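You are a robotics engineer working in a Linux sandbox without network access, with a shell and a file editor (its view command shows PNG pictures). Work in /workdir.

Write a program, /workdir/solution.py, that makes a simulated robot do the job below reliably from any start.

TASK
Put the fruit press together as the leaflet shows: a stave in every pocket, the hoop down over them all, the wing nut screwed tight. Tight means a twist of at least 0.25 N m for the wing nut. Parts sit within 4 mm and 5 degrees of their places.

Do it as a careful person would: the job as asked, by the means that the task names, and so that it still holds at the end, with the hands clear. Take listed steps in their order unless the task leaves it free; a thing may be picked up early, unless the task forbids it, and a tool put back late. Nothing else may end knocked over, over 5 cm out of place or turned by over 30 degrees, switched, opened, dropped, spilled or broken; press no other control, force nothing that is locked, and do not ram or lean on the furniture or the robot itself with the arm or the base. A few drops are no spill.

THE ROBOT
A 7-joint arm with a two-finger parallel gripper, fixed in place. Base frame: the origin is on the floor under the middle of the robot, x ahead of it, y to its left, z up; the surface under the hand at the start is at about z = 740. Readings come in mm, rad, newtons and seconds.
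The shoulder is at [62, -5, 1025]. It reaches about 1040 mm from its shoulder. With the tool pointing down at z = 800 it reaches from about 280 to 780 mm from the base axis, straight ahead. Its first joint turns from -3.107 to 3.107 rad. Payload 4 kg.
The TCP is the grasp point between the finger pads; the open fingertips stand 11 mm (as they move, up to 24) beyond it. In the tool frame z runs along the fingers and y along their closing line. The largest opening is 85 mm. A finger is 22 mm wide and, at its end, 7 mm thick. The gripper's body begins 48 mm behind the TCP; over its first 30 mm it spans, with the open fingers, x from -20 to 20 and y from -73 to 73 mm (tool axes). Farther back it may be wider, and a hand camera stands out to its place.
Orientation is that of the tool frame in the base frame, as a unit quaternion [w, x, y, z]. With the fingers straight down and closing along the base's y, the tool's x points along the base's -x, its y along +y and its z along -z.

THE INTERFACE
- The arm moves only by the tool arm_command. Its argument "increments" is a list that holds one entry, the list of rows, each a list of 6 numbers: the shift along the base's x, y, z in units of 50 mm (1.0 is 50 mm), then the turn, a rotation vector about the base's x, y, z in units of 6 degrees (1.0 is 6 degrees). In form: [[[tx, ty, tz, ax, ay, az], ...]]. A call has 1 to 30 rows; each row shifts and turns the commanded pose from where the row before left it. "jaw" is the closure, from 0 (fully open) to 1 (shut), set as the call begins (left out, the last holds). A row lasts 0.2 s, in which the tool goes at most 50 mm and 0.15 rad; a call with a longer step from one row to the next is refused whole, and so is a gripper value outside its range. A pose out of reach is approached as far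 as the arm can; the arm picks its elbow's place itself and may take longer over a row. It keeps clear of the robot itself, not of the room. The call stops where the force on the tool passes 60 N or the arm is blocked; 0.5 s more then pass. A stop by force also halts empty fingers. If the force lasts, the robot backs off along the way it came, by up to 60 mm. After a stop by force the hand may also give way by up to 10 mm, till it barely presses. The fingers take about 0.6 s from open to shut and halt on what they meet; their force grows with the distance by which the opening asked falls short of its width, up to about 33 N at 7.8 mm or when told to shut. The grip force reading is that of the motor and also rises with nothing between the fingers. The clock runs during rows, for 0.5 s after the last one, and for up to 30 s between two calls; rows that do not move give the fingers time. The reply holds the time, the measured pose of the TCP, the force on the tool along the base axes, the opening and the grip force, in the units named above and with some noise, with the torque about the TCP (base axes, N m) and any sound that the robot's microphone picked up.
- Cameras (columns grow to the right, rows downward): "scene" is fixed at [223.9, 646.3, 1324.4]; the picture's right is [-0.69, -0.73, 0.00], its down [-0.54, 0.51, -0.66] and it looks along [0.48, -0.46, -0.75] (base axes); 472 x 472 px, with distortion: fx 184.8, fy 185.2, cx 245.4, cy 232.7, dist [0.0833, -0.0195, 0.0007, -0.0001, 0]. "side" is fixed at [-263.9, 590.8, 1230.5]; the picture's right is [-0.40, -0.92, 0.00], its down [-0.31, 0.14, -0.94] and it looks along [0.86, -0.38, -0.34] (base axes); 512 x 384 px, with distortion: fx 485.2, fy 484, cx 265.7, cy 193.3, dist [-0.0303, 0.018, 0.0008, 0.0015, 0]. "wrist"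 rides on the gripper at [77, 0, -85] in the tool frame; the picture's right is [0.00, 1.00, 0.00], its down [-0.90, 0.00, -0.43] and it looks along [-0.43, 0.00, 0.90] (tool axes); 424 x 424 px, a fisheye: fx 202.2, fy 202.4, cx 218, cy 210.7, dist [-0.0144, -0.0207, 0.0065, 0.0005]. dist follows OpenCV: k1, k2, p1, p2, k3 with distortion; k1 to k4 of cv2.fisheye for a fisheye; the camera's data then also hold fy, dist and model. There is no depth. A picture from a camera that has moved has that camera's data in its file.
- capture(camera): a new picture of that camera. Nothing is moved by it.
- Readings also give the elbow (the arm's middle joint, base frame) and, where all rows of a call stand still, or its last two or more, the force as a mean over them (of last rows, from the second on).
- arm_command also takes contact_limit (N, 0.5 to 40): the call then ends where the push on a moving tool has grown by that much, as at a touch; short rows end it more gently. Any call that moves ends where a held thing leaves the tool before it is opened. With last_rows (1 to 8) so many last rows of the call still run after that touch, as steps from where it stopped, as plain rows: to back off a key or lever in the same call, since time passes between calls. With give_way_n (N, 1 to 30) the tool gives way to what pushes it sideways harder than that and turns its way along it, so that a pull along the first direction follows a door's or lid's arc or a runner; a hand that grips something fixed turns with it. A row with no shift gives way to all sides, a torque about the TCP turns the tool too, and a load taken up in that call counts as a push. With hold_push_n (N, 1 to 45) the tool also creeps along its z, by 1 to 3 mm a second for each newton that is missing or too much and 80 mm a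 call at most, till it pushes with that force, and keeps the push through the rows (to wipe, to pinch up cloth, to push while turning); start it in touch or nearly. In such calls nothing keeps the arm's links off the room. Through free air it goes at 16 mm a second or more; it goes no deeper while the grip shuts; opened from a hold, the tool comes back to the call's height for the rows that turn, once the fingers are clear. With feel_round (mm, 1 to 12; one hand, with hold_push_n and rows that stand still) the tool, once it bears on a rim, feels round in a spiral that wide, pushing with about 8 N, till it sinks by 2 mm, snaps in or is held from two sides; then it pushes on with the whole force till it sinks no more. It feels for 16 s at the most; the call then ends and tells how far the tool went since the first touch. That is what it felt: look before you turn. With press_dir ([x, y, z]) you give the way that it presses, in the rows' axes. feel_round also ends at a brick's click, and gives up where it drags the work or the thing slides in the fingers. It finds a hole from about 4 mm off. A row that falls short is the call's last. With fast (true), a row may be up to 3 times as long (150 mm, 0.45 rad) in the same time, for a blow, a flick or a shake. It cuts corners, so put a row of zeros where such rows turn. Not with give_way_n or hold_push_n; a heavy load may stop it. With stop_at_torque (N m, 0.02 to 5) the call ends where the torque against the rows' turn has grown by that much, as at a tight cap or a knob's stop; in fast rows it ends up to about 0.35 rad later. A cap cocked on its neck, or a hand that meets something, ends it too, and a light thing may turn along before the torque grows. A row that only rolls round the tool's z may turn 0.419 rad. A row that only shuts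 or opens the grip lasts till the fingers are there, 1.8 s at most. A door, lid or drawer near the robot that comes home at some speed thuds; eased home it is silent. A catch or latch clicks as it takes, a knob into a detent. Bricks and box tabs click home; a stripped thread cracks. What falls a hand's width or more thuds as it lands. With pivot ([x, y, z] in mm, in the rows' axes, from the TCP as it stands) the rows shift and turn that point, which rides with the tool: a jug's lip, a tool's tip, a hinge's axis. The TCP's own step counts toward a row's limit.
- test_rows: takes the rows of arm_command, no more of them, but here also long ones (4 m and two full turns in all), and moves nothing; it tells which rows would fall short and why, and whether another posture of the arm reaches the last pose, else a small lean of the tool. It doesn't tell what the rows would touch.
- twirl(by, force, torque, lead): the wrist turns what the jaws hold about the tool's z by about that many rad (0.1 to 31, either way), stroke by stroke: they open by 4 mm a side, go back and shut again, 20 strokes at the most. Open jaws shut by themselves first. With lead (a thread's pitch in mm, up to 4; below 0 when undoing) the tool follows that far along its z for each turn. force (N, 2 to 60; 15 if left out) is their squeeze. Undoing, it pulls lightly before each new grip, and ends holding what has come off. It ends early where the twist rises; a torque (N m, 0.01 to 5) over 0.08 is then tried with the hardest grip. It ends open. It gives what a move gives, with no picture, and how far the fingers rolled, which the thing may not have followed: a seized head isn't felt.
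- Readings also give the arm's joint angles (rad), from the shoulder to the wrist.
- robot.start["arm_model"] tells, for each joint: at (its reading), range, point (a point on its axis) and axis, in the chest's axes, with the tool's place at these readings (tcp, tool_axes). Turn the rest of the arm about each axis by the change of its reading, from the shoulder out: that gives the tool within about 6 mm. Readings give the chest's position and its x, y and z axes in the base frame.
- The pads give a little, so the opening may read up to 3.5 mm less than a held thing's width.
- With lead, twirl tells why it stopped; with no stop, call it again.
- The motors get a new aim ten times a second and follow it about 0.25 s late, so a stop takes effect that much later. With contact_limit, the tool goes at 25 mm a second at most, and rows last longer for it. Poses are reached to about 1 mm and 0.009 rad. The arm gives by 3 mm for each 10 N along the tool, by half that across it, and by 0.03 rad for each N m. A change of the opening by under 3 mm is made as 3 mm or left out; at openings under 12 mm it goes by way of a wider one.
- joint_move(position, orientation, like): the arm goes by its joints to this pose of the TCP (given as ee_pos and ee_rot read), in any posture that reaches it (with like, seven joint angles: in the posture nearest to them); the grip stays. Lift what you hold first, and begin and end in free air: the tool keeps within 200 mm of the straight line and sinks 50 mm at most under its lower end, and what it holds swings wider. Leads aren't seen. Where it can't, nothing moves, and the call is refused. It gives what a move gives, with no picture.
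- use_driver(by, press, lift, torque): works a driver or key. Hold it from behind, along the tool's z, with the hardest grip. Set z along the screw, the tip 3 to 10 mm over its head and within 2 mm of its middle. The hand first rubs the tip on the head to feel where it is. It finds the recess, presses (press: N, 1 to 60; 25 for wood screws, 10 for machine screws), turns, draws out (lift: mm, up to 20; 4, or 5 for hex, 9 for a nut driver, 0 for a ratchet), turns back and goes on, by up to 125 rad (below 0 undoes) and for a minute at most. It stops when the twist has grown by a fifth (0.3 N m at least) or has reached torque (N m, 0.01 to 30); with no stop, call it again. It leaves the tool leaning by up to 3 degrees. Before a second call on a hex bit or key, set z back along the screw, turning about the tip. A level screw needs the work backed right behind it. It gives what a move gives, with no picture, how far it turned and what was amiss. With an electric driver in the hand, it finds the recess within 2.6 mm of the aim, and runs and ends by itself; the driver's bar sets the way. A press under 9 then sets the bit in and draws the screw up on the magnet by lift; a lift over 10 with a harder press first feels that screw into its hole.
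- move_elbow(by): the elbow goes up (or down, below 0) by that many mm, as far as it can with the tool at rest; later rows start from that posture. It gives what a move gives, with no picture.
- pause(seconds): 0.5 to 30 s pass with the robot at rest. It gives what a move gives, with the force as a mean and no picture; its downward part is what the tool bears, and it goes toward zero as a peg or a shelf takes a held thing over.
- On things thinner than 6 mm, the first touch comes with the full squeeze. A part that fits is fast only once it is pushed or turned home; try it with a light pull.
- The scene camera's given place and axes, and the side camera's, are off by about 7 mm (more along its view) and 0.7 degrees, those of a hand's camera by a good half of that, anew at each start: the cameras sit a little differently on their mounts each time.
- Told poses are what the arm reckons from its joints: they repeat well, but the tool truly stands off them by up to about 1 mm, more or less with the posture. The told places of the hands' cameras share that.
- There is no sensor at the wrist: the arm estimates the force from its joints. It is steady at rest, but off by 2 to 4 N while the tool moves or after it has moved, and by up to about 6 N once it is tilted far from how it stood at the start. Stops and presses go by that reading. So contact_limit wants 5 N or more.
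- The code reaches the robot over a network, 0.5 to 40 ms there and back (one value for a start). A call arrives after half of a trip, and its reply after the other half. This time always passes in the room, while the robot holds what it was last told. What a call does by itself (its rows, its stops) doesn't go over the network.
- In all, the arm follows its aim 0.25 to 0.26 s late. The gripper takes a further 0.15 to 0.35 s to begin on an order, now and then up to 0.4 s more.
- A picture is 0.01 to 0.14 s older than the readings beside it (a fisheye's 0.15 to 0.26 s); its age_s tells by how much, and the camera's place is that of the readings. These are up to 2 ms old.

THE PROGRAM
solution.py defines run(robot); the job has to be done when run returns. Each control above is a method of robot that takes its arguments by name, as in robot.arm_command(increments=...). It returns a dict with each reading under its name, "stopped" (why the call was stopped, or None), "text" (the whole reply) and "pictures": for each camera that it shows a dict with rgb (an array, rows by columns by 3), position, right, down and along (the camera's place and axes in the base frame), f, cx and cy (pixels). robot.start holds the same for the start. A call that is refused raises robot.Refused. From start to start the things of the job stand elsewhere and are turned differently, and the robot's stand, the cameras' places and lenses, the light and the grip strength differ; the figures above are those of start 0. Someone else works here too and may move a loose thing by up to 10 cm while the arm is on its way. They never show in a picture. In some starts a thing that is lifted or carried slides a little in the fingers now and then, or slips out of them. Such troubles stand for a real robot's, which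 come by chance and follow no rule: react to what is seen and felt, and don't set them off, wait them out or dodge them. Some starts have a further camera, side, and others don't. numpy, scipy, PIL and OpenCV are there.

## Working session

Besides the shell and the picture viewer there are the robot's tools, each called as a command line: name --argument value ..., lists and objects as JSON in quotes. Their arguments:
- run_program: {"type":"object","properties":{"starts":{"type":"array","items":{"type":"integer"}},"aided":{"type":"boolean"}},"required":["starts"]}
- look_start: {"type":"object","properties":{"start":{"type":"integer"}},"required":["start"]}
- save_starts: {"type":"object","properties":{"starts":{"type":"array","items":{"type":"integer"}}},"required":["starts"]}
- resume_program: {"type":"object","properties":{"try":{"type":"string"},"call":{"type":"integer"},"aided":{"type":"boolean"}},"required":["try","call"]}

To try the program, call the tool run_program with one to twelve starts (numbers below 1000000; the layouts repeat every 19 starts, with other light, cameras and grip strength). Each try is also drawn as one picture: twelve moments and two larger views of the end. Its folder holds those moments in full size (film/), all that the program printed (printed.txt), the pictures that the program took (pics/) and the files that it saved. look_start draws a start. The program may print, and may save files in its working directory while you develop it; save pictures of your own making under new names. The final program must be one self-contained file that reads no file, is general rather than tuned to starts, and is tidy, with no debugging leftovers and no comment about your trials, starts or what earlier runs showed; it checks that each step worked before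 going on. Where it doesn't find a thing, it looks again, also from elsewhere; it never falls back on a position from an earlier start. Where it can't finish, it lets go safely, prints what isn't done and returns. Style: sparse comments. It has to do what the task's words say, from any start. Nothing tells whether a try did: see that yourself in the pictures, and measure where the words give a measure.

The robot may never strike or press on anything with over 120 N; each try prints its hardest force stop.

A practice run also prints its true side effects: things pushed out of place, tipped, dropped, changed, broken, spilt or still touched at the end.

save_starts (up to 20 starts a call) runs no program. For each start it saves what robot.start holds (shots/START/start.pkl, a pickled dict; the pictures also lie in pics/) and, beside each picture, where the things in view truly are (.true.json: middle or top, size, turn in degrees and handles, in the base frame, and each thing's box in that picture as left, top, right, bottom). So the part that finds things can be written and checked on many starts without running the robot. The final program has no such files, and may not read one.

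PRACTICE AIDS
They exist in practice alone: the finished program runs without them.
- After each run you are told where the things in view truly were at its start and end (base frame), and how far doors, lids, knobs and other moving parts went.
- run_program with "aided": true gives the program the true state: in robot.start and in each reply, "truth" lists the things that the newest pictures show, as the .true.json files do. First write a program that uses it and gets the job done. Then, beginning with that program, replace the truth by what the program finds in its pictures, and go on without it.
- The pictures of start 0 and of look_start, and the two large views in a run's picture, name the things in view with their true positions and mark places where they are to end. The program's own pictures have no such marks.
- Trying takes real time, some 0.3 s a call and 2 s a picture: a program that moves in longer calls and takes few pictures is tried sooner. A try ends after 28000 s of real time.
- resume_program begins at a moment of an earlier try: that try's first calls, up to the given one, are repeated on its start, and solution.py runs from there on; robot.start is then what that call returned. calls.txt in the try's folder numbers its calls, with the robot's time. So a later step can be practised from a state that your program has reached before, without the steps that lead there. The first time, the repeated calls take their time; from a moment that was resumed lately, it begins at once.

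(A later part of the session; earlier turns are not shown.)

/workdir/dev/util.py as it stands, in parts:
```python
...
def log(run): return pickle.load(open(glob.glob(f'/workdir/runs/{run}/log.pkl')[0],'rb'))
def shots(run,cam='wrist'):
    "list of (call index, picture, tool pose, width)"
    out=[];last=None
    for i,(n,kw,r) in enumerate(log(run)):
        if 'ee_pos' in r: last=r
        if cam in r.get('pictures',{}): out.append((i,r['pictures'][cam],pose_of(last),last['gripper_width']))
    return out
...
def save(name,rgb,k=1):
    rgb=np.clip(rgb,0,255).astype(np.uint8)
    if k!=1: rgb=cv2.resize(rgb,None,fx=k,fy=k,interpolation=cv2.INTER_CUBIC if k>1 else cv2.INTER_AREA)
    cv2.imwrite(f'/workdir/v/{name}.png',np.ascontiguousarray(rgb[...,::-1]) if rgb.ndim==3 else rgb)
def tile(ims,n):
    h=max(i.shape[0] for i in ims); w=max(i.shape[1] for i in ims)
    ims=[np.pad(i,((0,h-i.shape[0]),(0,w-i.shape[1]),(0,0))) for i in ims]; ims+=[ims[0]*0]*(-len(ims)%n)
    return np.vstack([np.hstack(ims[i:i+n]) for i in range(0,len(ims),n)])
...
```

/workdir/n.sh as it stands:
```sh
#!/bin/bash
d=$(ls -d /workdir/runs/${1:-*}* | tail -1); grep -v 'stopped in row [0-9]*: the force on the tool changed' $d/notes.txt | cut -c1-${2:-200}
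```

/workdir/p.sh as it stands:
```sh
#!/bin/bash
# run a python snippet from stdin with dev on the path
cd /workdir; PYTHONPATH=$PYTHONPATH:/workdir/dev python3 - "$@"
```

run_program --starts '[57,58,59,60,61,62,63,64,65,66,67,68]'

```text
start 57: the program ran to its end; ended at 1093 s after 502 calls; force stops 0; side effects: none; picture: runs/019_start57/film.png
truly, at the start (base frame, mm): oak stave middle [274.0, 397.0, 800.0], turned -37.0 degrees; oak stave middle [309.0, 370.0, 800.0], turned -37.0 degrees; oak stave middle [344.0, 344.0, 800.0], turned -37.0 degrees; oak stave middle [379.0, 318.0, 800.0], turned -37.0 degrees; oak stave middle [415.0, 291.0, 800.0], turned -37.0 degrees; oak stave middle [309.0, 445.0, 800.0], turned -37.0 degrees; oak stave middle [345.0, 418.0, 800.0], turned -37.0 degrees; oak stave middle [380.0, 392.0, 800.0], turned -37.0 degrees; oak stave middle [415.0, 366.0, 800.0], turned -37.0 degrees; oak stave middle [450.0, 339.0, 800.0], turned -37.0 degrees; strainer disc middle [464.0, 144.0, 748.0], turned 41.0 degrees; press plate middle [756.0, 0.0, 757.0], turned -144.0 degrees; spacer block middle [887.0, 217.0, 768.0], turned -61.0 degrees; thrust washer middle [575.0, 11.0, 745.0], turned 153.0 degrees; top hoop middle [979.0, 59.0, 748.0], turned -15.0 degrees; wing nut middle [675.0, 127.0, 753.0], turned -147.0 degrees
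truly, at the end (base frame, mm): oak stave middle [596.0, 282.0, 823.0], turned -135.0 degrees; oak stave middle [579.0, 249.0, 823.0], turned -99.0 degrees; oak stave middle [584.0, 214.0, 823.0], turned -62.0 degrees; oak stave middle [610.0, 189.0, 823.0], turned -27.0 degrees; oak stave middle [646.0, 183.0, 823.0], turned 9.0 degrees; oak stave middle [693.0, 231.0, 823.0], turned -99.0 degrees; oak stave middle [677.0, 200.0, 823.0], turned 45.0 degrees; oak stave middle [627.0, 298.0, 823.0], turned -171.0 degrees; oak stave middle [662.0, 292.0, 823.0], turned -27.0 degrees; oak stave middle [688.0, 267.0, 823.0], turned -63.0 degrees; strainer disc middle [637.0, 240.0, 800.0], turned -21.0 degrees; press plate middle [637.0, 240.0, 825.0], turned -123.0 degrees; spacer block middle [636.0, 240.0, 870.0], turned -77.0 degrees; thrust washer middle [636.0, 241.0, 903.0], turned 139.0 degrees; top hoop middle [637.0, 241.0, 870.0], turned -75.0 degrees; wing nut middle [636.0, 241.0, 921.0], turned -158.0 degrees
hoop: the arm stopped: stopped in row 8: the held thing left the tool; the commanded pose is now the measured one
hoop: the arm stopped: the held thing left the tool; the commanded pose is now the measured one
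The press is put together and the wing nut is tight.
calls 502 real 1029 s cpu 87 s

start 58: the program ran to its end; ended at 990 s after 455 calls; force stops 0; side effects: none; picture: runs/019_start58/film.png
truly, at the start (base frame, mm): oak stave middle [460.0, 499.0, 800.0], turned -72.0 degrees; oak stave middle [474.0, 457.0, 800.0], turned -72.0 degrees; oak stave middle [487.0, 415.0, 800.0], turned -72.0 degrees; oak stave middle [501.0, 373.0, 800.0], turned -72.0 degrees; oak stave middle [514.0, 331.0, 800.0], turned -72.0 degrees; oak stave middle [517.0, 517.0, 800.0], turned -72.0 degrees; oak stave middle [531.0, 475.0, 800.0], turned -72.0 degrees; oak stave middle [544.0, 433.0, 800.0], turned -72.0 degrees; oak stave middle [558.0, 392.0, 800.0], turned -72.0 degrees; oak stave middle [571.0, 350.0, 800.0], turned -72.0 degrees; strainer disc middle [581.0, -10.0, 748.0], turned 130.0 degrees; press plate middle [809.0, -50.0, 757.0], turned -42.0 degrees; spacer block middle [530.0, 97.0, 768.0], turned -172.0 degrees; thrust washer middle [766.0, 138.0, 745.0], turned 79.0 degrees; top hoop middle [1009.0, 99.0, 748.0], turned 120.0 degrees; wing nut middle [429.0, 279.0, 753.0], turned 134.0 degrees
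truly, at the end (base frame, mm): oak stave middle [678.0, 200.0, 823.0], turned 45.0 degrees; oak stave middle [595.0, 281.0, 823.0], turned -135.0 degrees; oak stave middle [610.0, 189.0, 823.0], turned -27.0 degrees; oak stave middle [579.0, 249.0, 823.0], turned -99.0 degrees; oak stave middle [585.0, 215.0, 823.0], turned -63.0 degrees; oak stave middle [688.0, 267.0, 823.0], turned -63.0 degrees; oak stave middle [694.0, 231.0, 823.0], turned -99.0 degrees; oak stave middle [662.0, 292.0, 823.0], turned -27.0 degrees; oak stave middle [627.0, 298.0, 823.0], turned -171.0 degrees; oak stave middle [646.0, 183.0, 823.0], turned 9.0 degrees; strainer disc middle [637.0, 240.0, 800.0], turned 127.0 degrees; press plate middle [637.0, 240.0, 825.0], turned 3.0 degrees; spacer block middle [636.0, 240.0, 870.0], turned -176.0 degrees; thrust washer middle [637.0, 241.0, 903.0], turned 88.0 degrees; top hoop middle [636.0, 241.0, 870.0], turned -177.0 degrees; wing nut middle [636.0, 241.0, 921.0], turned 53.0 degrees
The press is put together and the wing nut is tight.
calls 455 real 902 s cpu 48 s

start 59: the program ran to its end; ended at 954 s after 439 calls; force stops 0; side effects: fp block on the floor; picture: runs/019_start59/film.png
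truly, at the start (base frame, mm): oak stave middle [181.0, 512.0, 800.0], turned -65.0 degrees; oak stave middle [200.0, 472.0, 800.0], turned -65.0 degrees; oak stave middle [219.0, 433.0, 800.0], turned -65.0 degrees; oak stave middle [237.0, 393.0, 800.0], turned -65.0 degrees; oak stave middle [256.0, 353.0, 800.0], turned -65.0 degrees; oak stave middle [235.0, 538.0, 800.0], turned -65.0 degrees; oak stave middle [254.0, 498.0, 800.0], turned -65.0 degrees; oak stave middle [273.0, 458.0, 800.0], turned -65.0 degrees; oak stave middle [292.0, 418.0, 800.0], turned -65.0 degrees; oak stave middle [310.0, 378.0, 800.0], turned -65.0 degrees; strainer disc middle [522.0, 156.0, 748.0], turned -155.0 degrees; press plate middle [654.0, -95.0, 757.0], turned 18.0 degrees; spacer block middle [363.0, 280.0, 768.0], turned 106.0 degrees; thrust washer middle [647.0, 319.0, 745.0], turned -29.0 degrees; top hoop middle [822.0, 39.0, 748.0], turned 119.0 degrees; wing nut middle [345.0, 598.0, 753.0], turned 66.0 degrees
truly, at the end (base frame, mm): oak stave middle [551.0, 302.0, 823.0], turned -99.0 degrees; oak stave middle [536.0, 270.0, 823.0], turned -135.0 degrees; oak stave middle [504.0, 254.0, 823.0], turned -171.0 degrees; oak stave middle [468.0, 260.0, 823.0], turned -27.0 degrees; oak stave middle [443.0, 285.0, 823.0], turned -63.0 degrees; oak stave middle [546.0, 337.0, 823.0], turned -63.0 degrees; oak stave middle [521.0, 363.0, 823.0], turned -27.0 degrees; oak stave middle [486.0, 368.0, 823.0], turned -171.0 degrees; oak stave middle [454.0, 352.0, 823.0], turned -135.0 degrees; oak stave middle [438.0, 320.0, 823.0], turned -99.0 degrees; strainer disc middle [495.0, 312.0, 800.0], turned -153.0 degrees; press plate middle [496.0, 311.0, 825.0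], turned 63.0 degrees; spacer block middle [-62.0, 535.0, 21.0], turned -64.0 degrees; thrust washer middle [647.0, 319.0, 745.0], turned -29.0 degrees; top hoop middle [494.0, 312.0, 870.0], turned 175.0 degrees; wing nut middle [345.0, 598.0, 753.0], turned 66.0 degrees
hoop: the arm stopped: stopped in row 3: the held thing left the tool; the commanded pose is now the measured one
hoop: the arm stopped: stopped in row 7: the held thing left the tool; the commanded pose is now the measured one
hoop: the arm stopped: stopped in row 3: the held thing left the tool; the commanded pose is now the measured one
spacer: the spacer did not come up
spacer: the arm stopped: stopped in row 5: the held thing left the tool; the commanded pose is now the measured one
Stopped: the spacer is not to be found. Not done: spacer, washer, wing nut, tightening.
calls 439 real 923 s cpu 169 s

start 60: the program ran to its end; ended at 1016 s after 472 calls; force stops 0; side effects: none; picture: runs/019_start60/film.png
truly, at the start (base frame, mm): oak stave middle [401.0, 468.0, 800.0], turned -56.0 degrees; oak stave middle [426.0, 431.0, 800.0], turned -56.0 degrees; oak stave middle [451.0, 395.0, 800.0], turned -56.0 degrees; oak stave middle [475.0, 359.0, 800.0], turned -56.0 degrees; oak stave middle [500.0, 322.0, 800.0], turned -56.0 degrees; oak stave middle [451.0, 501.0, 800.0], turned -56.0 degrees; oak stave middle [475.0, 465.0, 800.0], turned -56.0 degrees; oak stave middle [500.0, 429.0, 800.0], turned -56.0 degrees; oak stave middle [525.0, 392.0, 800.0], turned -56.0 degrees; oak stave middle [550.0, 356.0, 800.0], turned -56.0 degrees; strainer disc middle [727.0, 56.0, 748.0], turned -51.0 degrees; press plate middle [831.0, -49.0, 757.0], turned -17.0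 degrees; spacer block middle [642.0, -51.0, 768.0], turned -173.0 degrees; thrust washer middle [577.0, 119.0, 745.0], turned 110.0 degrees; top hoop middle [973.0, 81.0, 748.0], turned -175.0 degrees; wing nut middle [417.0, 250.0, 753.0], turned 152.0 degrees
truly, at the end (base frame, mm): oak stave middle [646.0, 183.0, 823.0], turned -171.0 degrees; oak stave middle [595.0, 281.0, 823.0], turned -135.0 degrees; oak stave middle [610.0, 189.0, 823.0], turned -27.0 degrees; oak stave middle [579.0, 250.0, 823.0], turned -99.0 degrees; oak stave middle [585.0, 213.0, 823.0], turned -63.0 degrees; oak stave middle [688.0, 267.0, 823.0], turned -63.0 degrees; oak stave middle [693.0, 232.0, 823.0], turned -99.0 degrees; oak stave middle [663.0, 292.0, 823.0], turned -27.0 degrees; oak stave middle [677.0, 199.0, 823.0], turned 45.0 degrees; oak stave middle [627.0, 297.0, 823.0], turned -171.0 degrees; strainer disc middle [637.0, 240.0, 800.0], turned -41.0 degrees; press plate middle [636.0, 239.0, 825.0], turned 39.0 degrees; spacer block middle [637.0, 240.0, 870.0], turned -128.0 degrees; thrust washer middle [637.0, 241.0, 903.0], turned 107.0 degrees; top hoop middle [637.0, 239.0, 870.0], turned -96.0 degrees; wing nut middle [636.0, 240.0, 921.0], turned 78.0 degrees
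The press is put together and the wing nut is tight.
calls 472 real 955 s cpu 48 s

start 61: the program ran to its end; ended at 1042 s after 504 calls; force stops 0; side effects: none; picture: runs/019_start61/film.png
truly, at the start (base frame, mm): oak stave middle [284.0, 467.0, 800.0], turned -8.0 degrees; oak stave middle [327.0, 460.0, 800.0], turned -8.0 degrees; oak stave middle [371.0, 454.0, 800.0], turned -8.0 degrees; oak stave middle [414.0, 448.0, 800.0], turned -8.0 degrees; oak stave middle [458.0, 441.0, 800.0], turned -8.0 degrees; oak stave middle [293.0, 526.0, 800.0], turned -8.0 degrees; oak stave middle [336.0, 520.0, 800.0], turned -8.0 degrees; oak stave middle [380.0, 513.0, 800.0], turned -8.0 degrees; oak stave middle [423.0, 507.0, 800.0], turned -8.0 degrees; oak stave middle [467.0, 500.0, 800.0], turned -8.0 degrees; strainer disc middle [548.0, 84.0, 748.0], turned -122.0 degrees; press plate middle [714.0, -101.0, 757.0], turned 137.0 degrees; spacer block middle [413.0, 198.0, 768.0], turned 147.0 degrees; thrust washer middle [443.0, 142.0, 745.0], turned -35.0 degrees; top hoop middle [770.0, 103.0, 748.0], turned -24.0 degrees; wing nut middle [305.0, 285.0, 753.0], turned 170.0 degrees
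truly, at the end (base frame, mm): oak stave middle [443.0, 285.0, 823.0], turned -63.0 degrees; oak stave middle [468.0, 260.0, 823.0], turned -27.0 degrees; oak stave middle [438.0, 321.0, 823.0], turned -99.0 degrees; oak stave middle [504.0, 254.0, 823.0], turned 9.0 degrees; oak stave middle [486.0, 369.0, 823.0], turned 9.0 degrees; oak stave middle [454.0, 353.0, 823.0], turned 45.0 degrees; oak stave middle [536.0, 271.0, 823.0], turned 45.0 degrees; oak stave middle [552.0, 302.0, 823.0], turned -99.0 degrees; oak stave middle [522.0, 363.0, 823.0], turned -27.0 degrees; oak stave middle [546.0, 337.0, 823.0], turned -63.0 degrees; strainer disc middle [494.0, 312.0, 800.0], turned -107.0 degrees; press plate middle [495.0, 311.0, 825.0], turned -155.0 degrees; spacer block middle [495.0, 311.0, 870.0], turned 144.0 degrees; thrust washer middle [495.0, 312.0, 903.0], turned -15.0 degrees; top hoop middle [494.0, 312.0, 870.0], turned -28.0 degrees; wing nut middle [495.0, 311.0, 921.0], turned 162.0 degrees
The press is put together and the wing nut is tight.
calls 504 real 1032 s cpu 47 s

start 62: the program ran to its end; ended at 1042 s after 480 calls; force stops 0; side effects: none; picture: runs/019_start62/film.png
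truly, at the start (base frame, mm): oak stave middle [305.0, 604.0, 800.0], turned -79.0 degrees; oak stave middle [313.0, 561.0, 800.0], turned -79.0 degrees; oak stave middle [322.0, 517.0, 800.0], turned -79.0 degrees; oak stave middle [330.0, 474.0, 800.0], turned -79.0 degrees; oak stave middle [339.0, 431.0, 800.0], turned -79.0 degrees; oak stave middle [364.0, 615.0, 800.0], turned -79.0 degrees; oak stave middle [372.0, 572.0, 800.0], turned -79.0 degrees; oak stave middle [381.0, 529.0, 800.0], turned -79.0 degrees; oak stave middle [389.0, 486.0, 800.0], turned -79.0 degrees; oak stave middle [397.0, 442.0, 800.0], turned -79.0 degrees; strainer disc middle [427.0, 155.0, 748.0], turned 145.0 degrees; press plate middle [675.0, -26.0, 757.0], turned 106.0 degrees; spacer block middle [647.0, 187.0, 768.0], turned -97.0 degrees; thrust washer middle [350.0, 214.0, 745.0], turned 73.0 degrees; top hoop middle [826.0, 124.0, 748.0], turned 71.0 degrees; wing nut middle [280.0, 291.0, 753.0], turned 148.0 degrees
truly, at the end (base frame, mm): oak stave middle [587.0, 267.0, 823.0], turned -99.0 degrees; oak stave middle [571.0, 235.0, 823.0], turned -135.0 degrees; oak stave middle [539.0, 219.0, 823.0], turned -171.0 degrees; oak stave middle [504.0, 224.0, 823.0], turned -27.0 degrees; oak stave middle [478.0, 250.0, 822.0], turned -63.0 degrees; oak stave middle [582.0, 302.0, 823.0], turned -63.0 degrees; oak stave middle [557.0, 327.0, 823.0], turned -27.0 degrees; oak stave middle [521.0, 333.0, 823.0], turned -171.0 degrees; oak stave middle [489.0, 317.0, 823.0], turned -135.0 degrees; oak stave middle [473.0, 285.0, 823.0], turned -99.0 degrees; strainer disc middle [530.0, 275.0, 800.0], turned 82.0 degrees; press plate middle [531.0, 275.0, 825.0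], turned 151.0 degrees; spacer block middle [530.0, 276.0, 870.0], turned -101.0 degrees; thrust washer middle [531.0, 276.0, 903.0], turned 20.0 degrees; top hoop middle [529.0, 275.0, 870.0], turned 153.0 degrees; wing nut middle [530.0, 276.0, 921.0], turned 129.0 degrees
strainer: the strainer is not where it was
The press is put together and the wing nut is tight.
calls 480 real 983 s cpu 60 s

start 63: the program ran to its end; ended at 1207 s after 538 calls; force stops 0; side effects: none; picture: runs/019_start63/film.png
truly, at the start (base frame, mm): oak stave middle [328.0, 487.0, 800.0], turned -24.0 degrees; oak stave middle [368.0, 468.0, 800.0], turned -24.0 degrees; oak stave middle [408.0, 450.0, 800.0], turned -24.0 degrees; oak stave middle [448.0, 432.0, 800.0], turned -24.0 degrees; oak stave middle [488.0, 414.0, 800.0], turned -24.0 degrees; oak stave middle [353.0, 541.0, 800.0], turned -24.0 degrees; oak stave middle [393.0, 523.0, 800.0], turned -24.0 degrees; oak stave middle [433.0, 505.0, 800.0], turned -24.0 degrees; oak stave middle [473.0, 487.0, 800.0], turned -24.0 degrees; oak stave middle [513.0, 468.0, 800.0], turned -24.0 degrees; strainer disc middle [655.0, 92.0, 748.0], turned 134.0 degrees; press plate middle [771.0, -30.0, 757.0], turned 23.0 degrees; spacer block middle [713.0, 197.0, 768.0], turned -11.0 degrees; thrust washer middle [497.0, 291.0, 745.0], turned -154.0 degrees; top hoop middle [883.0, 116.0, 748.0], turned 3.0 degrees; wing nut middle [320.0, 355.0, 753.0], turned 169.0 degrees
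truly, at the end (base frame, mm): oak stave middle [585.0, 285.0, 823.0], turned -63.0 degrees; oak stave middle [610.0, 260.0, 823.0], turned -27.0 degrees; oak stave middle [579.0, 320.0, 823.0], turned -99.0 degrees; oak stave middle [645.0, 254.0, 823.0], turned 9.0 degrees; oak stave middle [595.0, 353.0, 823.0], turned 45.0 degrees; oak stave middle [677.0, 270.0, 823.0], turned 45.0 degrees; oak stave middle [627.0, 369.0, 823.0], turned -171.0 degrees; oak stave middle [693.0, 302.0, 823.0], turned 81.0 degrees; oak stave middle [662.0, 363.0, 823.0], turned -27.0 degrees; oak stave middle [688.0, 338.0, 823.0], turned -63.0 degrees; strainer disc middle [637.0, 312.0, 800.0], turned 130.0 degrees; press plate middle [637.0, 311.0, 825.0], turned 56.0 degrees; spacer block middle [637.0, 312.0, 870.0], turned -14.0 degrees; thrust washer middle [636.0, 311.0, 903.0], turned -171.0 degrees; top hoop middle [637.0, 312.0, 870.0], turned 1.0 degrees; wing nut middle [636.0, 311.0, 921.0], turned 127.0 degrees
stave in pocket 6: the stave did not come up
The press is put together and the wing nut is tight.
calls 538 real 1130 s cpu 107 s

start 64: the program ran to its end; ended at 262 s after 76 calls; force stops 0; side effects: none; picture: runs/019_start64/film.png
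truly, at the start (base frame, mm): oak stave middle [225.0, 487.0, 800.0], turned -23.0 degrees; oak stave middle [266.0, 471.0, 800.0], turned -23.0 degrees; oak stave middle [306.0, 454.0, 800.0], turned -23.0 degrees; oak stave middle [347.0, 437.0, 800.0], turned -23.0 degrees; oak stave middle [388.0, 420.0, 800.0], turned -23.0 degrees; oak stave middle [248.0, 543.0, 800.0], turned -23.0 degrees; oak stave middle [289.0, 526.0, 800.0], turned -23.0 degrees; oak stave middle [330.0, 509.0, 800.0], turned -23.0 degrees; oak stave middle [370.0, 492.0, 800.0], turned -23.0 degrees; oak stave middle [411.0, 475.0, 800.0], turned -23.0 degrees; strainer disc middle [380.0, 239.0, 748.0], turned 154.0 degrees; press plate middle [565.0, 122.0, 757.0], turned 141.0 degrees; spacer block middle [624.0, 265.0, 768.0], turned -134.0 degrees; thrust washer middle [459.0, 161.0, 745.0], turned -107.0 degrees; top hoop middle [780.0, 33.0, 748.0], turned 81.0 degrees; wing nut middle [221.0, 372.0, 753.0], turned 100.0 degrees
truly, at the end (base frame, mm): oak stave middle [225.0, 487.0, 800.0], turned -23.0 degrees; oak stave middle [266.0, 471.0, 800.0], turned -23.0 degrees; oak stave middle [306.0, 454.0, 800.0], turned -23.0 degrees; oak stave middle [347.0, 437.0, 800.0], turned -23.0 degrees; oak stave middle [388.0, 420.0, 800.0], turned -23.0 degrees; oak stave middle [248.0, 543.0, 800.0], turned -23.0 degrees; oak stave middle [289.0, 526.0, 800.0], turned -23.0 degrees; oak stave middle [330.0, 509.0, 800.0], turned -23.0 degrees; oak stave middle [370.0, 492.0, 800.0], turned -23.0 degrees; oak stave middle [411.0, 475.0, 800.0], turned -23.0 degrees; strainer disc middle [380.0, 239.0, 748.0], turned 154.0 degrees; press plate middle [565.0, 122.0, 757.0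], turned 141.0 degrees; spacer block middle [624.0, 265.0, 768.0], turned -134.0 degrees; thrust washer middle [459.0, 161.0, 745.0], turned -107.0 degrees; top hoop middle [780.0, 33.0, 748.0], turned 81.0 degrees; wing nut middle [221.0, 372.0, 753.0], turned 100.0 degrees
Stopped: the strainer is not to be found. Not done: strainer, press plate, stave in pocket 5, stave in pocket 6, stave in pocket 4, stave in pocket 7, stave in pocket 3, stave in pocket 8, stave in pocket 2, stave in pocket 9, stave in pocket 1, stave in pocket 10, hoop, spacer, washer, wing nut, tightening.
calls 76 real 426 s cpu 134 s

start 65: the program ran to its end; ended at 1038 s after 496 calls; force stops 0; side effects: none; picture: runs/019_start65/film.png
truly, at the start (base frame, mm): oak stave middle [497.0, 266.0, 800.0], turned -106.0 degrees; oak stave middle [485.0, 224.0, 800.0], turned -106.0 degrees; oak stave middle [473.0, 181.0, 800.0], turned -106.0 degrees; oak stave middle [462.0, 139.0, 800.0], turned -106.0 degrees; oak stave middle [450.0, 96.0, 800.0], turned -106.0 degrees; oak stave middle [555.0, 250.0, 800.0], turned -106.0 degrees; oak stave middle [543.0, 207.0, 800.0], turned -106.0 degrees; oak stave middle [531.0, 165.0, 800.0], turned -106.0 degrees; oak stave middle [519.0, 123.0, 800.0], turned -106.0 degrees; oak stave middle [507.0, 80.0, 800.0], turned -106.0 degrees; strainer disc middle [507.0, -118.0, 748.0], turned 80.0 degrees; press plate middle [454.0, -281.0, 757.0], turned 136.0 degrees; spacer block middle [704.0, -91.0, 768.0], turned -170.0 degrees; thrust washer middle [453.0, 7.0, 745.0], turned -123.0 degrees; top hoop middle [751.0, -259.0, 748.0], turned 148.0 degrees; wing nut middle [566.0, 461.0, 753.0], turned -108.0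 degrees
truly, at the end (base frame, mm): oak stave middle [654.0, 67.0, 823.0], turned 144.0 degrees; oak stave middle [620.0, 78.0, 823.0], turned 0.0 degrees; oak stave middle [586.0, -27.0, 823.0], turned 144.0 degrees; oak stave middle [565.0, 37.0, 823.0], turned -108.0 degrees; oak stave middle [564.0, 1.0, 823.0], turned -72.0 degrees; oak stave middle [675.0, 38.0, 823.0], turned -72.0 degrees; oak stave middle [675.0, 1.0, 823.0], turned -108.0 degrees; oak stave middle [655.0, -27.0, 823.0], turned -144.0 degrees; oak stave middle [620.0, -38.0, 823.0], turned 180.0 degrees; oak stave middle [586.0, 67.0, 823.0], turned -144.0 degrees; strainer disc middle [620.0, 19.0, 800.0], turned 57.0 degrees; press plate middle [619.0, 21.0, 825.0], turned -106.0 degrees; spacer block middle [620.0, 20.0, 870.0], turned -161.0 degrees; thrust washer middle [620.0, 19.0, 903.0], turned -162.0 degrees; top hoop middle [620.0, 19.0, 870.0], turned -163.0 degrees; wing nut middle [620.0, 20.0, 921.0], turned -179.0 degrees
The press is put together and the wing nut is tight.
calls 496 real 996 s cpu 48 s

start 66: the program ran to its end; ended at 1226 s after 560 calls; force stops 0; side effects: none; picture: runs/019_start66/film.png
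truly, at the start (base frame, mm): oak stave middle [678.0, 224.0, 800.0], turned -104.0 degrees; oak stave middle [667.0, 181.0, 800.0], turned -104.0 degrees; oak stave middle [656.0, 138.0, 800.0], turned -104.0 degrees; oak stave middle [645.0, 96.0, 800.0], turned -104.0 degrees; oak stave middle [634.0, 53.0, 800.0], turned -104.0 degrees; oak stave middle [736.0, 209.0, 800.0], turned -104.0 degrees; oak stave middle [725.0, 166.0, 800.0], turned -104.0 degrees; oak stave middle [714.0, 124.0, 800.0], turned -104.0 degrees; oak stave middle [703.0, 81.0, 800.0], turned -104.0 degrees; oak stave middle [693.0, 38.0, 800.0], turned -104.0 degrees; strainer disc middle [522.0, -325.0, 748.0], turned -10.0 degrees; press plate middle [631.0, -559.0, 757.0], turned -146.0 degrees; spacer block middle [574.0, -95.0, 768.0], turned 40.0 degrees; thrust washer middle [656.0, -294.0, 745.0], turned -177.0 degrees; top hoop middle [809.0, -463.0, 748.0], turned 95.0 degrees; wing nut middle [478.0, -164.0, 753.0], turned -101.0 degrees
truly, at the end (base frame, mm): oak stave middle [704.0, -134.0, 823.0], turned 144.0 degrees; oak stave middle [636.0, -227.0, 823.0], turned 144.0 degrees; oak stave middle [635.0, -133.0, 823.0], turned -144.0 degrees; oak stave middle [615.0, -198.0, 823.0], turned -72.0 degrees; oak stave middle [614.0, -162.0, 823.0], turned -108.0 degrees; oak stave middle [725.0, -198.0, 823.0], turned -108.0 degrees; oak stave middle [725.0, -163.0, 823.0], turned -72.0 degrees; oak stave middle [704.0, -227.0, 823.0], turned -144.0 degrees; oak stave middle [670.0, -238.0, 823.0], turned 0.0 degrees; oak stave middle [670.0, -122.0, 823.0], turned 180.0 degrees; strainer disc middle [670.0, -180.0, 800.0], turned -16.0 degrees; press plate middle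 [669.0, -181.0, 825.0], turned -98.0 degrees; spacer block middle [670.0, -180.0, 870.0], turned 64.0 degrees; thrust washer middle [670.0, -181.0, 903.0], turned 148.0 degrees; top hoop middle [670.0, -180.0, 870.0], turned 88.0 degrees; wing nut middle [670.0, -180.0, 921.0], turned -173.0 degrees
strainer: the strainer did not come up
hoop: the hoop is not where it was
The press is put together and the wing nut is tight.
calls 560 real 1203 s cpu 131 s

start 67: the program ran to its end; ended at 1116 s after 528 calls; force stops 0; side effects: none; picture: runs/019_start67/film.png
truly, at the start (base frame, mm): oak stave middle [286.0, 580.0, 800.0], turned -60.0 degrees; oak stave middle [308.0, 542.0, 800.0], turned -60.0 degrees; oak stave middle [330.0, 504.0, 800.0], turned -60.0 degrees; oak stave middle [353.0, 466.0, 800.0], turned -60.0 degrees; oak stave middle [375.0, 428.0, 800.0], turned -60.0 degrees; oak stave middle [338.0, 610.0, 800.0], turned -60.0 degrees; oak stave middle [360.0, 572.0, 800.0], turned -60.0 degrees; oak stave middle [382.0, 534.0, 800.0], turned -60.0 degrees; oak stave middle [404.0, 496.0, 800.0], turned -60.0 degrees; oak stave middle [427.0, 458.0, 800.0], turned -60.0 degrees; strainer disc middle [640.0, 206.0, 748.0], turned 54.0 degrees; press plate middle [800.0, 45.0, 757.0], turned -113.0 degrees; spacer block middle [461.0, 309.0, 768.0], turned 148.0 degrees; thrust washer middle [539.0, 435.0, 745.0], turned 46.0 degrees; top hoop middle [922.0, 211.0, 748.0], turned -163.0 degrees; wing nut middle [481.0, 603.0, 753.0], turned 33.0 degrees
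truly, at the end (base frame, mm): oak stave middle [592.0, 403.0, 823.0], turned 9.0 degrees; oak stave middle [560.0, 388.0, 823.0], turned -135.0 degrees; oak stave middle [544.0, 356.0, 823.0], turned -99.0 degrees; oak stave middle [574.0, 295.0, 823.0], turned -27.0 degrees; oak stave middle [549.0, 321.0, 823.0], turned -63.0 degrees; oak stave middle [652.0, 373.0, 823.0], turned -63.0 degrees; oak stave middle [626.0, 398.0, 823.0], turned 153.0 degrees; oak stave middle [658.0, 338.0, 823.0], turned -99.0 degrees; oak stave middle [642.0, 306.0, 823.0], turned 45.0 degrees; oak stave middle [610.0, 290.0, 823.0], turned -171.0 degrees; strainer disc middle [601.0, 347.0, 800.0], turned 51.0 degrees; press plate middle [602.0, 347.0, 825.0], turned -69.0 degrees; spacer block middle [601.0, 347.0, 870.0], turned 122.0 degrees; thrust washer middle [600.0, 347.0, 903.0], turned 67.0 degrees; top hoop middle [601.0, 345.0, 870.0], turned -82.0 degrees; wing nut middle [601.0, 347.0, 921.0], turned 23.0 degrees
stave in pocket 3: the stave did not come up
hoop: the arm stopped: stopped in row 6: the held thing left the tool; the commanded pose is now the measured one
The press is put together and the wing nut is tight.
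calls 528 real 1089 s cpu 71 s

start 68: the program ran to its end; ended at 995 s after 462 calls; force stops 0; side effects: none; picture: runs/019_start68/film.png
truly, at the start (base frame, mm): oak stave middle [395.0, 525.0, 800.0], turned -51.0 degrees; oak stave middle [422.0, 490.0, 800.0], turned -51.0 degrees; oak stave middle [450.0, 456.0, 800.0], turned -51.0 degrees; oak stave middle [478.0, 422.0, 800.0], turned -51.0 degrees; oak stave middle [506.0, 388.0, 800.0], turned -51.0 degrees; oak stave middle [441.0, 562.0, 800.0], turned -51.0 degrees; oak stave middle [469.0, 528.0, 800.0], turned -51.0 degrees; oak stave middle [497.0, 494.0, 800.0], turned -51.0 degrees; oak stave middle [525.0, 460.0, 800.0], turned -51.0 degrees; oak stave middle [552.0, 426.0, 800.0], turned -51.0 degrees; strainer disc middle [359.0, 185.0, 748.0], turned -61.0 degrees; press plate middle [654.0, 82.0, 757.0], turned 106.0 degrees; spacer block middle [723.0, 177.0, 768.0], turned -32.0 degrees; thrust washer middle [737.0, -87.0, 745.0], turned -74.0 degrees; top hoop middle [876.0, 9.0, 748.0], turned 161.0 degrees; wing nut middle [386.0, 383.0, 753.0], turned 148.0 degrees
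truly, at the end (base frame, mm): oak stave middle [575.0, 183.0, 823.0], turned 9.0 degrees; oak stave middle [525.0, 282.0, 823.0], turned -135.0 degrees; oak stave middle [539.0, 189.0, 823.0], turned -27.0 degrees; oak stave middle [508.0, 249.0, 823.0], turned -99.0 degrees; oak stave middle [514.0, 214.0, 823.0], turned -63.0 degrees; oak stave middle [617.0, 267.0, 823.0], turned -63.0 degrees; oak stave middle [623.0, 231.0, 823.0], turned -99.0 degrees; oak stave middle [591.0, 293.0, 823.0], turned -27.0 degrees; oak stave middle [606.0, 199.0, 823.0], turned 45.0 degrees; oak stave middle [556.0, 298.0, 823.0], turned -171.0 degrees; strainer disc middle [566.0, 241.0, 800.0], turned 17.0 degrees; press plate middle [566.0, 241.0, 825.0], turned 110.0 degrees; spacer block middle [565.0, 241.0, 870.0], turned -47.0 degrees; thrust washer middle [566.0, 241.0, 903.0], turned -42.0 degrees; top hoop middle [565.0, 241.0, 870.0], turned -105.0 degrees; wing nut middle [566.0, 241.0, 921.0], turned 106.0 degrees
The press is put together and the wing nut is tight.
calls 462 real 945 s cpu 47 s
```

```bash
cd /workdir; cp solution.py bak/sol_019.py; ./n.sh 019_start64 170 | head -70; echo; ./n.sh 019_start59 190 | grep -v -e cand -e colours -e seated -e 'sits stave' -e socket | tail -50
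```

```text
[26]    cand holder 0.0 [317.81 480.53 740.  ] 0.5 0.68
[26]       colours [1.   0.64 1.   0.98 1.   0.93 0.62 0.47]
[26]    cand holder 0.0 [593.61 193.67 740.  ] 0.48 0.18
[26]    cand holder 0.0 [334.02 493.9  740.  ] 0.47 0.36
[26]   noted holder [317.81 480.53 755.  ] 0 
[26]    socket 0.65 [306.15 453.86 799.02] 0.6 0.69
[26]    socket 0.58 [226.87 486.41 798.62] 0.8 0.73
[26]    socket 0.65 [410.81 474.53 798.9 ] 0.8 0.7
[26]    socket 0.65 [369.97 491.34 798.76] 0.9 0.73
[26]    socket 0.61 [329.13 509.67 798.33] 0.7 0.71
[26]    socket 0.62 [288.79 525.08 798.4 ] 1.7 0.68
[26]    socket 0.59 [253.36 539.53 801.43] 9.0 0.59
[26]    cand press plate 0.0 [564.81 121.86 740.  ] 0.75 0.78
[26]       colours [1.   1.   1.   1.   1.   0.49 0.05 1.  ]
[26]   noted press plate [564.81 121.86 757.  ] 0 
[26]    cand hoop 0.0 [780.13  34.61 740.  ] 0.35 0.75
[26]    cand hoop 0.0 [-34.52  52.59 740.  ] 0.3 0.21
[26]    cand strainer 0.0 [-41.26 -17.96 740.  ] 0.42 0.11
[26]    cand strainer 0.0 [116.33 -56.21 740.  ] 0.35 0.24
[26]    cand strainer 0.0 [298.61 130.12 740.  ] 0.33 0.21
[26]    cand wing nut 0.0 [220.68 371.63 740.  ] 0.77 0.66
[26]       colours [0.75 0.8  0.94 0.74 0.33 0.76 0.   0.81]
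[26]    cand wing nut 3.1 [220.58 371.9  766.  ] 0.77 0.57
[26]   noted wing nut [220.73 371.63 753.  ] 0 
[26]    cand spacer 0.0 [623.34 265.3  740.  ] 0.49 0.77
[26]       colours [0.95 0.98 0.38 1.   0.93 0.96 0.91 0.58]
[26]    cand spacer 0.0 [538.38 911.46 740.  ] 0.49 0.17
[26]    cand spacer 0.0 [1052.53  399.98  740.  ] 0.48 0.16
[26]    cand spacer 1.6 [486.1 136.4 761. ] 0.53 0.16
[26]    cand spacer 1.6 [1063.3   411.28  761.  ] 0.53 0.25
[26]    cand spacer 1.6 [608.03 250.48 761.  ] 0.51 0.39
[26]   noted spacer [623.34 265.3  768.  ] 0 
[26]    cand washer 0.0 [459.44 161.77 740.  ] 0.9 0.8
[26]       colours [1.   1.   1.   1.   0.97 1.   0.   1.  ]
[26]    cand washer 1.6 [456.62 158.83 755.8 ] 0.72 0.44
[26]    cand washer 1.6 [535.2 935.6 755.8] 0.72 0.29
[26]   noted washer [459.62 161.77 745.  ] 0 
[35]    cand strainer 0.0 [224.29 203.45 740.  ] 0.44 0.25
[35]    cand strainer 0.0 [324.43 105.11 740.  ] 0.38 0.31
[35]    cand strainer 0.0 [297.87 131.29 740.  ] 0.36 0.23
[35]    colour [0.3  0.24] [541.52 332.59 840.15]
[35]    tumbled strainer [(array([569., 325., 832.]), 90, 0.32), (array([569., 324., 832.]), 93, 0.31), (array([574., 329., 837.]), 85, 0.25), (array([569., 323., 828.]),
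[47]    cand strainer 0.0 [222.51 206.23 740.  ] 0.44 0.22
[47]    cand strainer 0.0 [374.57  54.76 740.  ] 0.36 0.23
[47]    cand strainer 0.0 [324.75 104.99 740.  ] 0.35 0.26
[47]    colour [0.14 0.11] [624.6  420.46 788.46]
[47]    tumbled strainer [(array([600., 407., 781.]), 74, 0.34), (array([602., 409., 779.]), 73, 0.34), (array([602., 409., 779.]), 72, 0.34), (array([601., 407., 780.]),
[56]    cand strainer 0.0 [205.98 221.42 740.  ] 0.45 0.23
[56]    cand strainer 0.0 [418.4    9.61 740.  ] 0.4 0.23
[56]    cand strainer 0.0 [343.73  85.42 740.  ] 0.34 0.21
[56]    colour [0.14 0.11] [558.38 363.45 800.44]
[56]    tumbled strainer [(array([604., 411., 771.]), 75, 0.35), (array([603., 411., 771.]), 76, 0.36), (array([605., 409., 774.]), 68, 0.33), (array([608., 411., 777.]),
[60] REFUSED joint_move it found no way there; nothing moved
[66]    cand strainer 0.0 [169.38 258.16 740.  ] 0.46 0.23
[66]    cand strainer 0.0 [ 50.45 851.5  740.  ] 0.38 0.23
[66]    cand strainer 0.0 [ 81.33 346.36 740.  ] 0.33 0.24
[66]    colour [0.03 0.02] [ 294.2   407.36 1009.38]
[66]    tumbled strainer []
[75]    cand strainer 0.0 [445.58 -16.87 740.  ] 0.41 0.22
[75]    cand strainer 0.0 [ 603.27 -173.6   740.  ] 0.35 0.21
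[75]    cand strainer 0.0 [520.38 -91.28 740.  ] 0.35 0.22
[75]    colour [0.25 0.2 ] [812.33  -7.21 786.41]
[75]    tumbled strainer [(array([820.,   1., 760.]), 87, 0.4), (array([822.,  -0., 753.]), 88, 0.42), (array([813., -16., 782.]), 70, 0.32), (array([810., -11., 784.]), 
[75] FAILED the strainer is not to be found

[194] stave in slot 3 seen [-0.2  -0.91  0.  ] 0.76 grip 10 0.0 
[215] stave in slot 6 seen [-0.4  -0.82  0.  ] 0.76 grip 10 0.0 
[235] stave in slot 2 seen [ 0.09 -1.37  0.  ] 0.8 grip 10 0.0 
[255] stave in slot 1 seen [-0.86 -0.79  0.  ] 0.85 grip 10 0.0 
[276] hoop seen [0.57 0.82 0.  ] 0.68 grip 18.2 30.0 
[282] stopped: stopped in row 3: the held thing left the tool; the commanded pose is now the measured one
[282] TROUBLE hoop the arm stopped: stopped in row 3: the held thing left the tool; the commanded pose is now the measured one
[293]    colour [1.   0.94] [823.32  49.31 749.21]
[293]    tumbled hoop [(array([823.,  49., 748.]), 179, 0.75), (array([823.,  49., 748.]), 179, 0.75), (array([823.,  49., 748.]), 1, 0.75), (array([823.,  49., 748.]), 1, 0.75)]
[293]   noted hoop [822.62  49.37 748.5 ] 0 
[297] hoop seen [-0.24  0.09  0.  ] 0.61 grip 18.2 30.0 
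[303] stopped: stopped in row 7: the held thing left the tool; the commanded pose is now the measured one
[303] ['heard: thud']
[303] TROUBLE hoop the arm stopped: stopped in row 7: the held thing left the tool; the commanded pose is now the measured one
[304] stopped: stopped in row 1: the held thing left the tool; the commanded pose is now the measured one
[314]    colour [1.   0.95] [825.95  52.59 748.92]
[314]    tumbled hoop [(array([824.,  54., 749.]), 1, 0.79), (array([824.,  54., 749.]), 1, 0.79), (array([824.,  54., 749.]), 1, 0.79), (array([824.,  54., 749.]), 1, 0.79)]
[314]   noted hoop [824.46  54.38 748.5 ] 0 
[318] hoop seen [-0.73  0.3   0.  ] 0.63 grip 18.2 30.0 
[324] stopped: stopped in row 3: the held thing left the tool; the commanded pose is now the measured one
[324] TROUBLE hoop the arm stopped: stopped in row 3: the held thing left the tool; the commanded pose is now the measured one
[335]    colour [1.   0.96] [838.41  30.56 751.48]
[335]    tumbled hoop [(array([838.,  35., 748.]), 180, 0.77), (array([838.,  35., 748.]), 180, 0.77), (array([838.,  35., 748.]), 180, 0.77), (array([838.,  35., 748.]), 180, 0.77)]
[335]   noted hoop [838.41  34.41 748.5 ] 0 
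[339] hoop seen [-0.49  0.7   0.  ] 0.62 grip 18.2 30.0 
[348] hoop in hand [ 0.52 -0.44  0.15] 0.2 0.79  18.0
[353] hoop centre [ 0.45 -0.84  0.  ] 0.65 
[356]    sits hoop 1 [-0.96  0.7  -0.58] 0.5 0.66 
[361] spacer seen [-0.07 -0.84  0.  ] 0.68 grip 41.6 0.0 
[366] stopped: stopped in row 2: the held thing left the tool; the commanded pose is now the measured one
[366] TROUBLE spacer the spacer did not come up
[378]    colour [1.   0.97] [345.14 244.11 760.34]
[378]    tumbled spacer [(array([346., 246., 760.]), 90, 0.79), (array([346., 246., 760.]), 90, 0.79), (array([346., 246., 760.]), 90, 0.79), (array([346., 246., 760.]), 90, 0.79)]
[378]   noted spacer [345.9  246.04 761.  ] 90 
[382] spacer seen [-0.38  0.3   0.  ] 0.72 grip 41.6 45.0 
[388] stopped: stopped in row 5: the held thing left the tool; the commanded pose is now the measured one
[388] ['heard: thud']
[388] TROUBLE spacer the arm stopped: stopped in row 5: the held thing left the tool; the commanded pose is now the measured one
[398] ['heard: thud']
[399]    colour [0.25 0.2 ] [131.87 252.67 764.22]
[399]    tumbled spacer [(array([152., 243., 746.]), 56, 0.59), (array([152., 242., 748.]), 54, 0.63), (array([152., 242., 747.]), 57, 0.59), (array([151., 242., 747.]), 57, 0.57)]
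[411]    colour [0.07 0.05] [515.35 420.92 758.97]
[411]    tumbled spacer [(array([529., 302., 865.]), 101, 0.47), (array([534., 300., 865.]), 102, 0.43), (array([532., 298., 866.]), 93, 0.48), (array([529., 302., 865.]), 79, 0.49)]
[420]    colour [0.1  0.08] [555.12 368.32 818.7 ]
[420]    tumbled spacer [(array([543., 365., 815.]), 39, 0.46), (array([553., 361., 806.]), 24, 0.61), (array([552., 360., 818.]), 36, 0.48), (array([554., 363., 817.]), 29, 0.55)]
[429]    colour [0.04 0.03] [406.77 405.   993.62]
[429]    tumbled spacer []
[438]    colour [0.01 0.  ] [630.85 157.23 968.41]
[438]    tumbled spacer []
[438] FAILED the spacer is not to be found
```

```bash
cd /workdir; ./p.sh <<'E'
from util import *
S=shots('019_start64')
save('a',tile([s[1]['rgb'] for s in S[1:10]],3))
E
```

```text
(no output)
```

View /workdir/v/a.png

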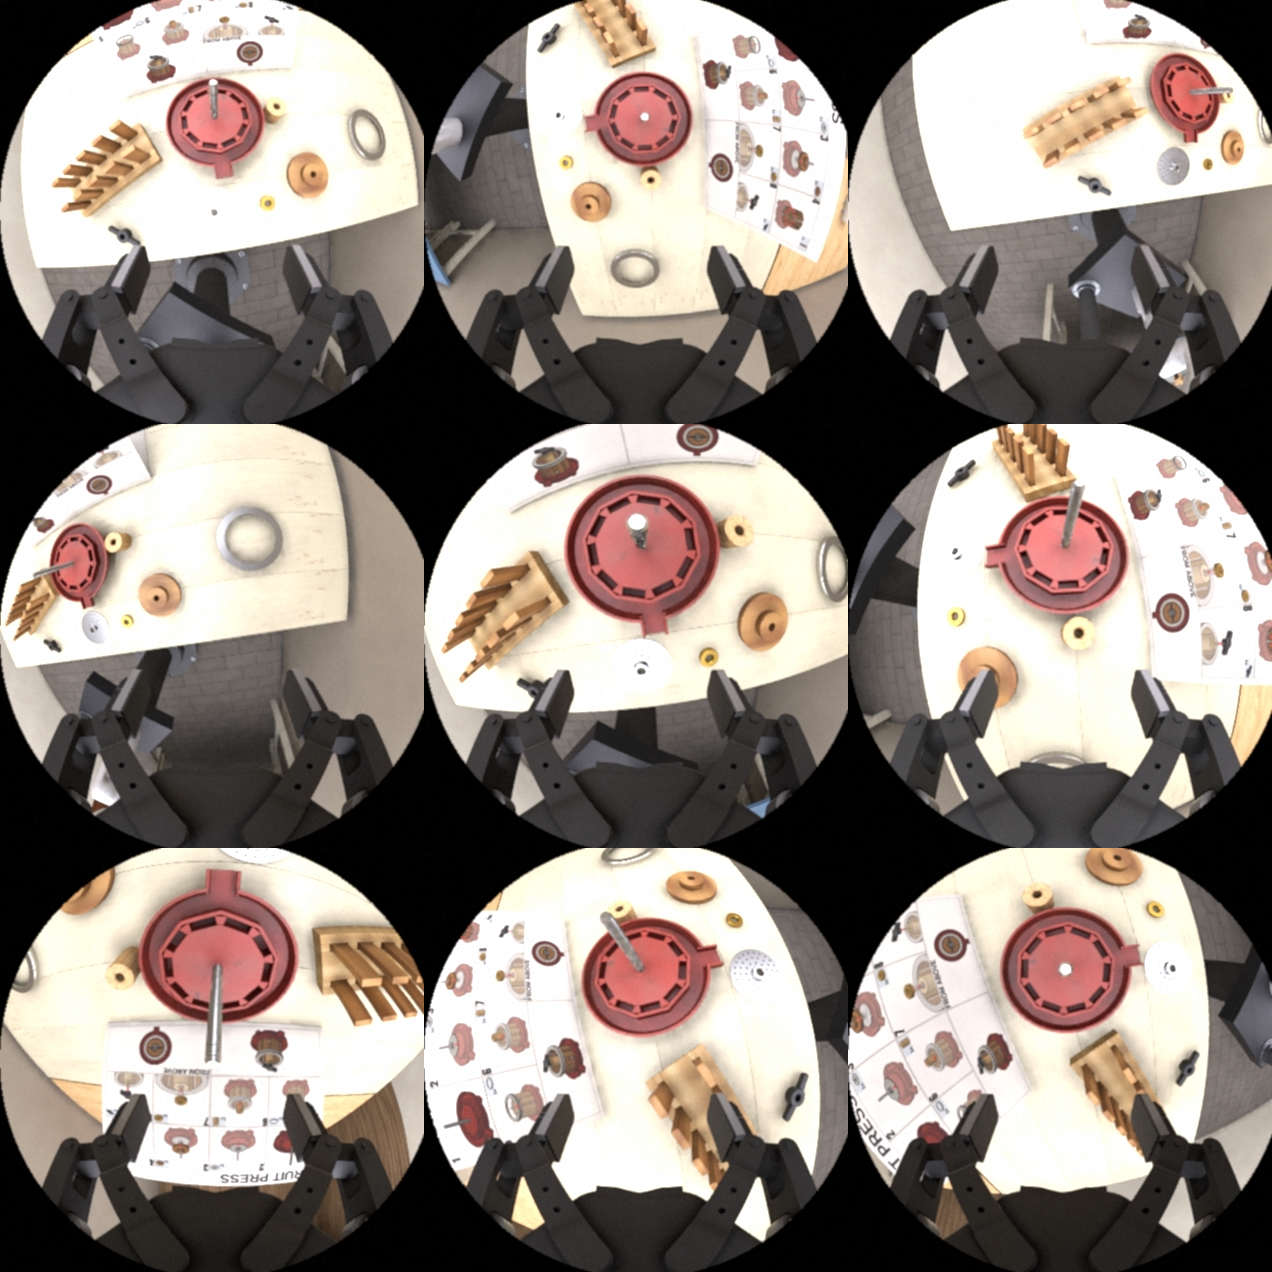

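```bash
cd /workdir; ./p.sh <<'E'
from util import *
import os
for d in sorted(glob.glob('runs/01[79]_*')):
    run=os.path.basename(d); L=log(run); out=[]; t0=None; F=[]
    for i,(n,kw,r) in enumerate(L):
        if 'ee_pos' not in r: continue
        if kw.get('jaw')==1.0 and r['gripper_width']>5: t0=r['time']; w=r['gripper_width']; z0=r['ee_pos'][2]; F.append(r['gripper_force'])
        if 'left the tool' in (r.get('stopped') or '') and t0: out.append(f"w{w:.0f} {r['time']-t0:.1f}s +{r['ee_pos'][2]-z0:.0f}"); t0=None
    S=shots(run); v=S[2][1]['rgb'][40:230,100:324].astype(float)
    print(run,'F',np.round(np.median(F),1) if F else 0,'sat',round((v.min(2)>250).mean(),2),'p75',np.percentile(v.reshape(-1,3),75,axis=0),out)
E
```

```text
017_start0 F 32.7 sat 0.03 p75 [242. 237. 213.] []
017_start1 F 36.9 sat 0.0 p75 [214. 203. 178.] []
017_start10 F 39.7 sat 0.0 p75 [214. 210. 193.] ['w18 5.8s +230']
017_start15 F 28.8 sat 0.0 p75 [239. 227. 205.] []
017_start16 F 24.8 sat 0.0 p75 [188. 185. 163.] ['w48 2.0s +51']
017_start17 F 25.8 sat 0.0 p75 [198. 200. 193.] []
017_start18 F 25.8 sat 0.0 p75 [227. 220. 206.] ['w10 1.9s +50']
017_start3 F 39.8 sat 0.0 p75 [212. 209. 197.] []
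019_start57 F 27.8 sat 0.01 p75 [221. 218. 201.] ['w17 4.9s +268', 'w18 5.3s +238']
019_start58 F 37.8 sat 0.0 p75 [233. 227. 210.] []
019_start59 F 22.8 sat 0.0 p75 [202. 192. 174.] ['w18 3.1s +120', 'w18 4.3s +231', 'w18 3.1s +121', 'w41 2.1s +50', 'w41 3.4s +175']
019_start60 F 41.8 sat 0.0 p75 [206. 195. 178.] []
019_start61 F 34.8 sat 0.0 p75 [220. 211. 196.] []
019_start62 F 23.8 sat 0.02 p75 [252. 229. 194.] []
019_start63 F 21.9 sat 0.0 p75 [232. 222. 199.] ['w10 2.1s +50']
019_start64 F 0 sat 0.24 p75 [255. 255. 250.] []
019_start65 F 35.7 sat 0.0 p75 [227. 213. 185.] []
019_start66 F 38.7 sat 0.13 p75 [243. 252. 252.] ['w24 1.8s +51']
019_start67 F 19.8 sat 0.0 p75 [228. 227. 206.] ['w10 2.0s +50', 'w18 4.0s +227']
019_start68 F 38.9 sat 0.02 p75 [242. 226. 218.] []
```

save_starts --starts '[100,101,102,103,104,105,106,107,108,109,110,111,112,113,114,115,116,117,118,119]'

```text
shots/100: start.pkl, pics/000_scene.true.json, pics/000_wrist.true.json, pics/000_side.true.json
shots/101: start.pkl, pics/000_scene.true.json, pics/000_wrist.true.json, pics/000_side.true.json
shots/102: start.pkl, pics/000_scene.true.json, pics/000_wrist.true.json, pics/000_side.true.json
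shots/103: start.pkl, pics/000_scene.true.json, pics/000_wrist.true.json, pics/000_side.true.json
shots/104: start.pkl, pics/000_scene.true.json, pics/000_wrist.true.json, pics/000_side.true.json
shots/105: start.pkl, pics/000_scene.true.json, pics/000_wrist.true.json, pics/000_side.true.json
shots/106: start.pkl, pics/000_scene.true.json, pics/000_wrist.true.json, pics/000_side.true.json
shots/107: start.pkl, pics/000_scene.true.json, pics/000_wrist.true.json, pics/000_side.true.json
shots/108: start.pkl, pics/000_scene.true.json, pics/000_wrist.true.json, pics/000_side.true.json
shots/109: start.pkl, pics/000_scene.true.json, pics/000_wrist.true.json, pics/000_side.true.json
shots/110: start.pkl, pics/000_scene.true.json, pics/000_wrist.true.json, pics/000_side.true.json
shots/111: start.pkl, pics/000_scene.true.json, pics/000_wrist.true.json, pics/000_side.true.json
shots/112: start.pkl, pics/000_scene.true.json, pics/000_wrist.true.json, pics/000_side.true.json
shots/113: start.pkl, pics/000_scene.true.json, pics/000_wrist.true.json, pics/000_side.true.json
shots/114: start.pkl, pics/000_scene.true.json, pics/000_wrist.true.json, pics/000_side.true.json
shots/115: start.pkl, pics/000_scene.true.json, pics/000_wrist.true.json, pics/000_side.true.json
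shots/116: start.pkl, pics/000_scene.true.json, pics/000_wrist.true.json, pics/000_side.true.json
shots/117: start.pkl, pics/000_scene.true.json, pics/000_wrist.true.json, pics/000_side.true.json
shots/118: start.pkl, pics/000_scene.true.json, pics/000_wrist.true.json, pics/000_side.true.json
shots/119: start.pkl, pics/000_scene.true.json, pics/000_wrist.true.json, pics/000_side.true.json
```

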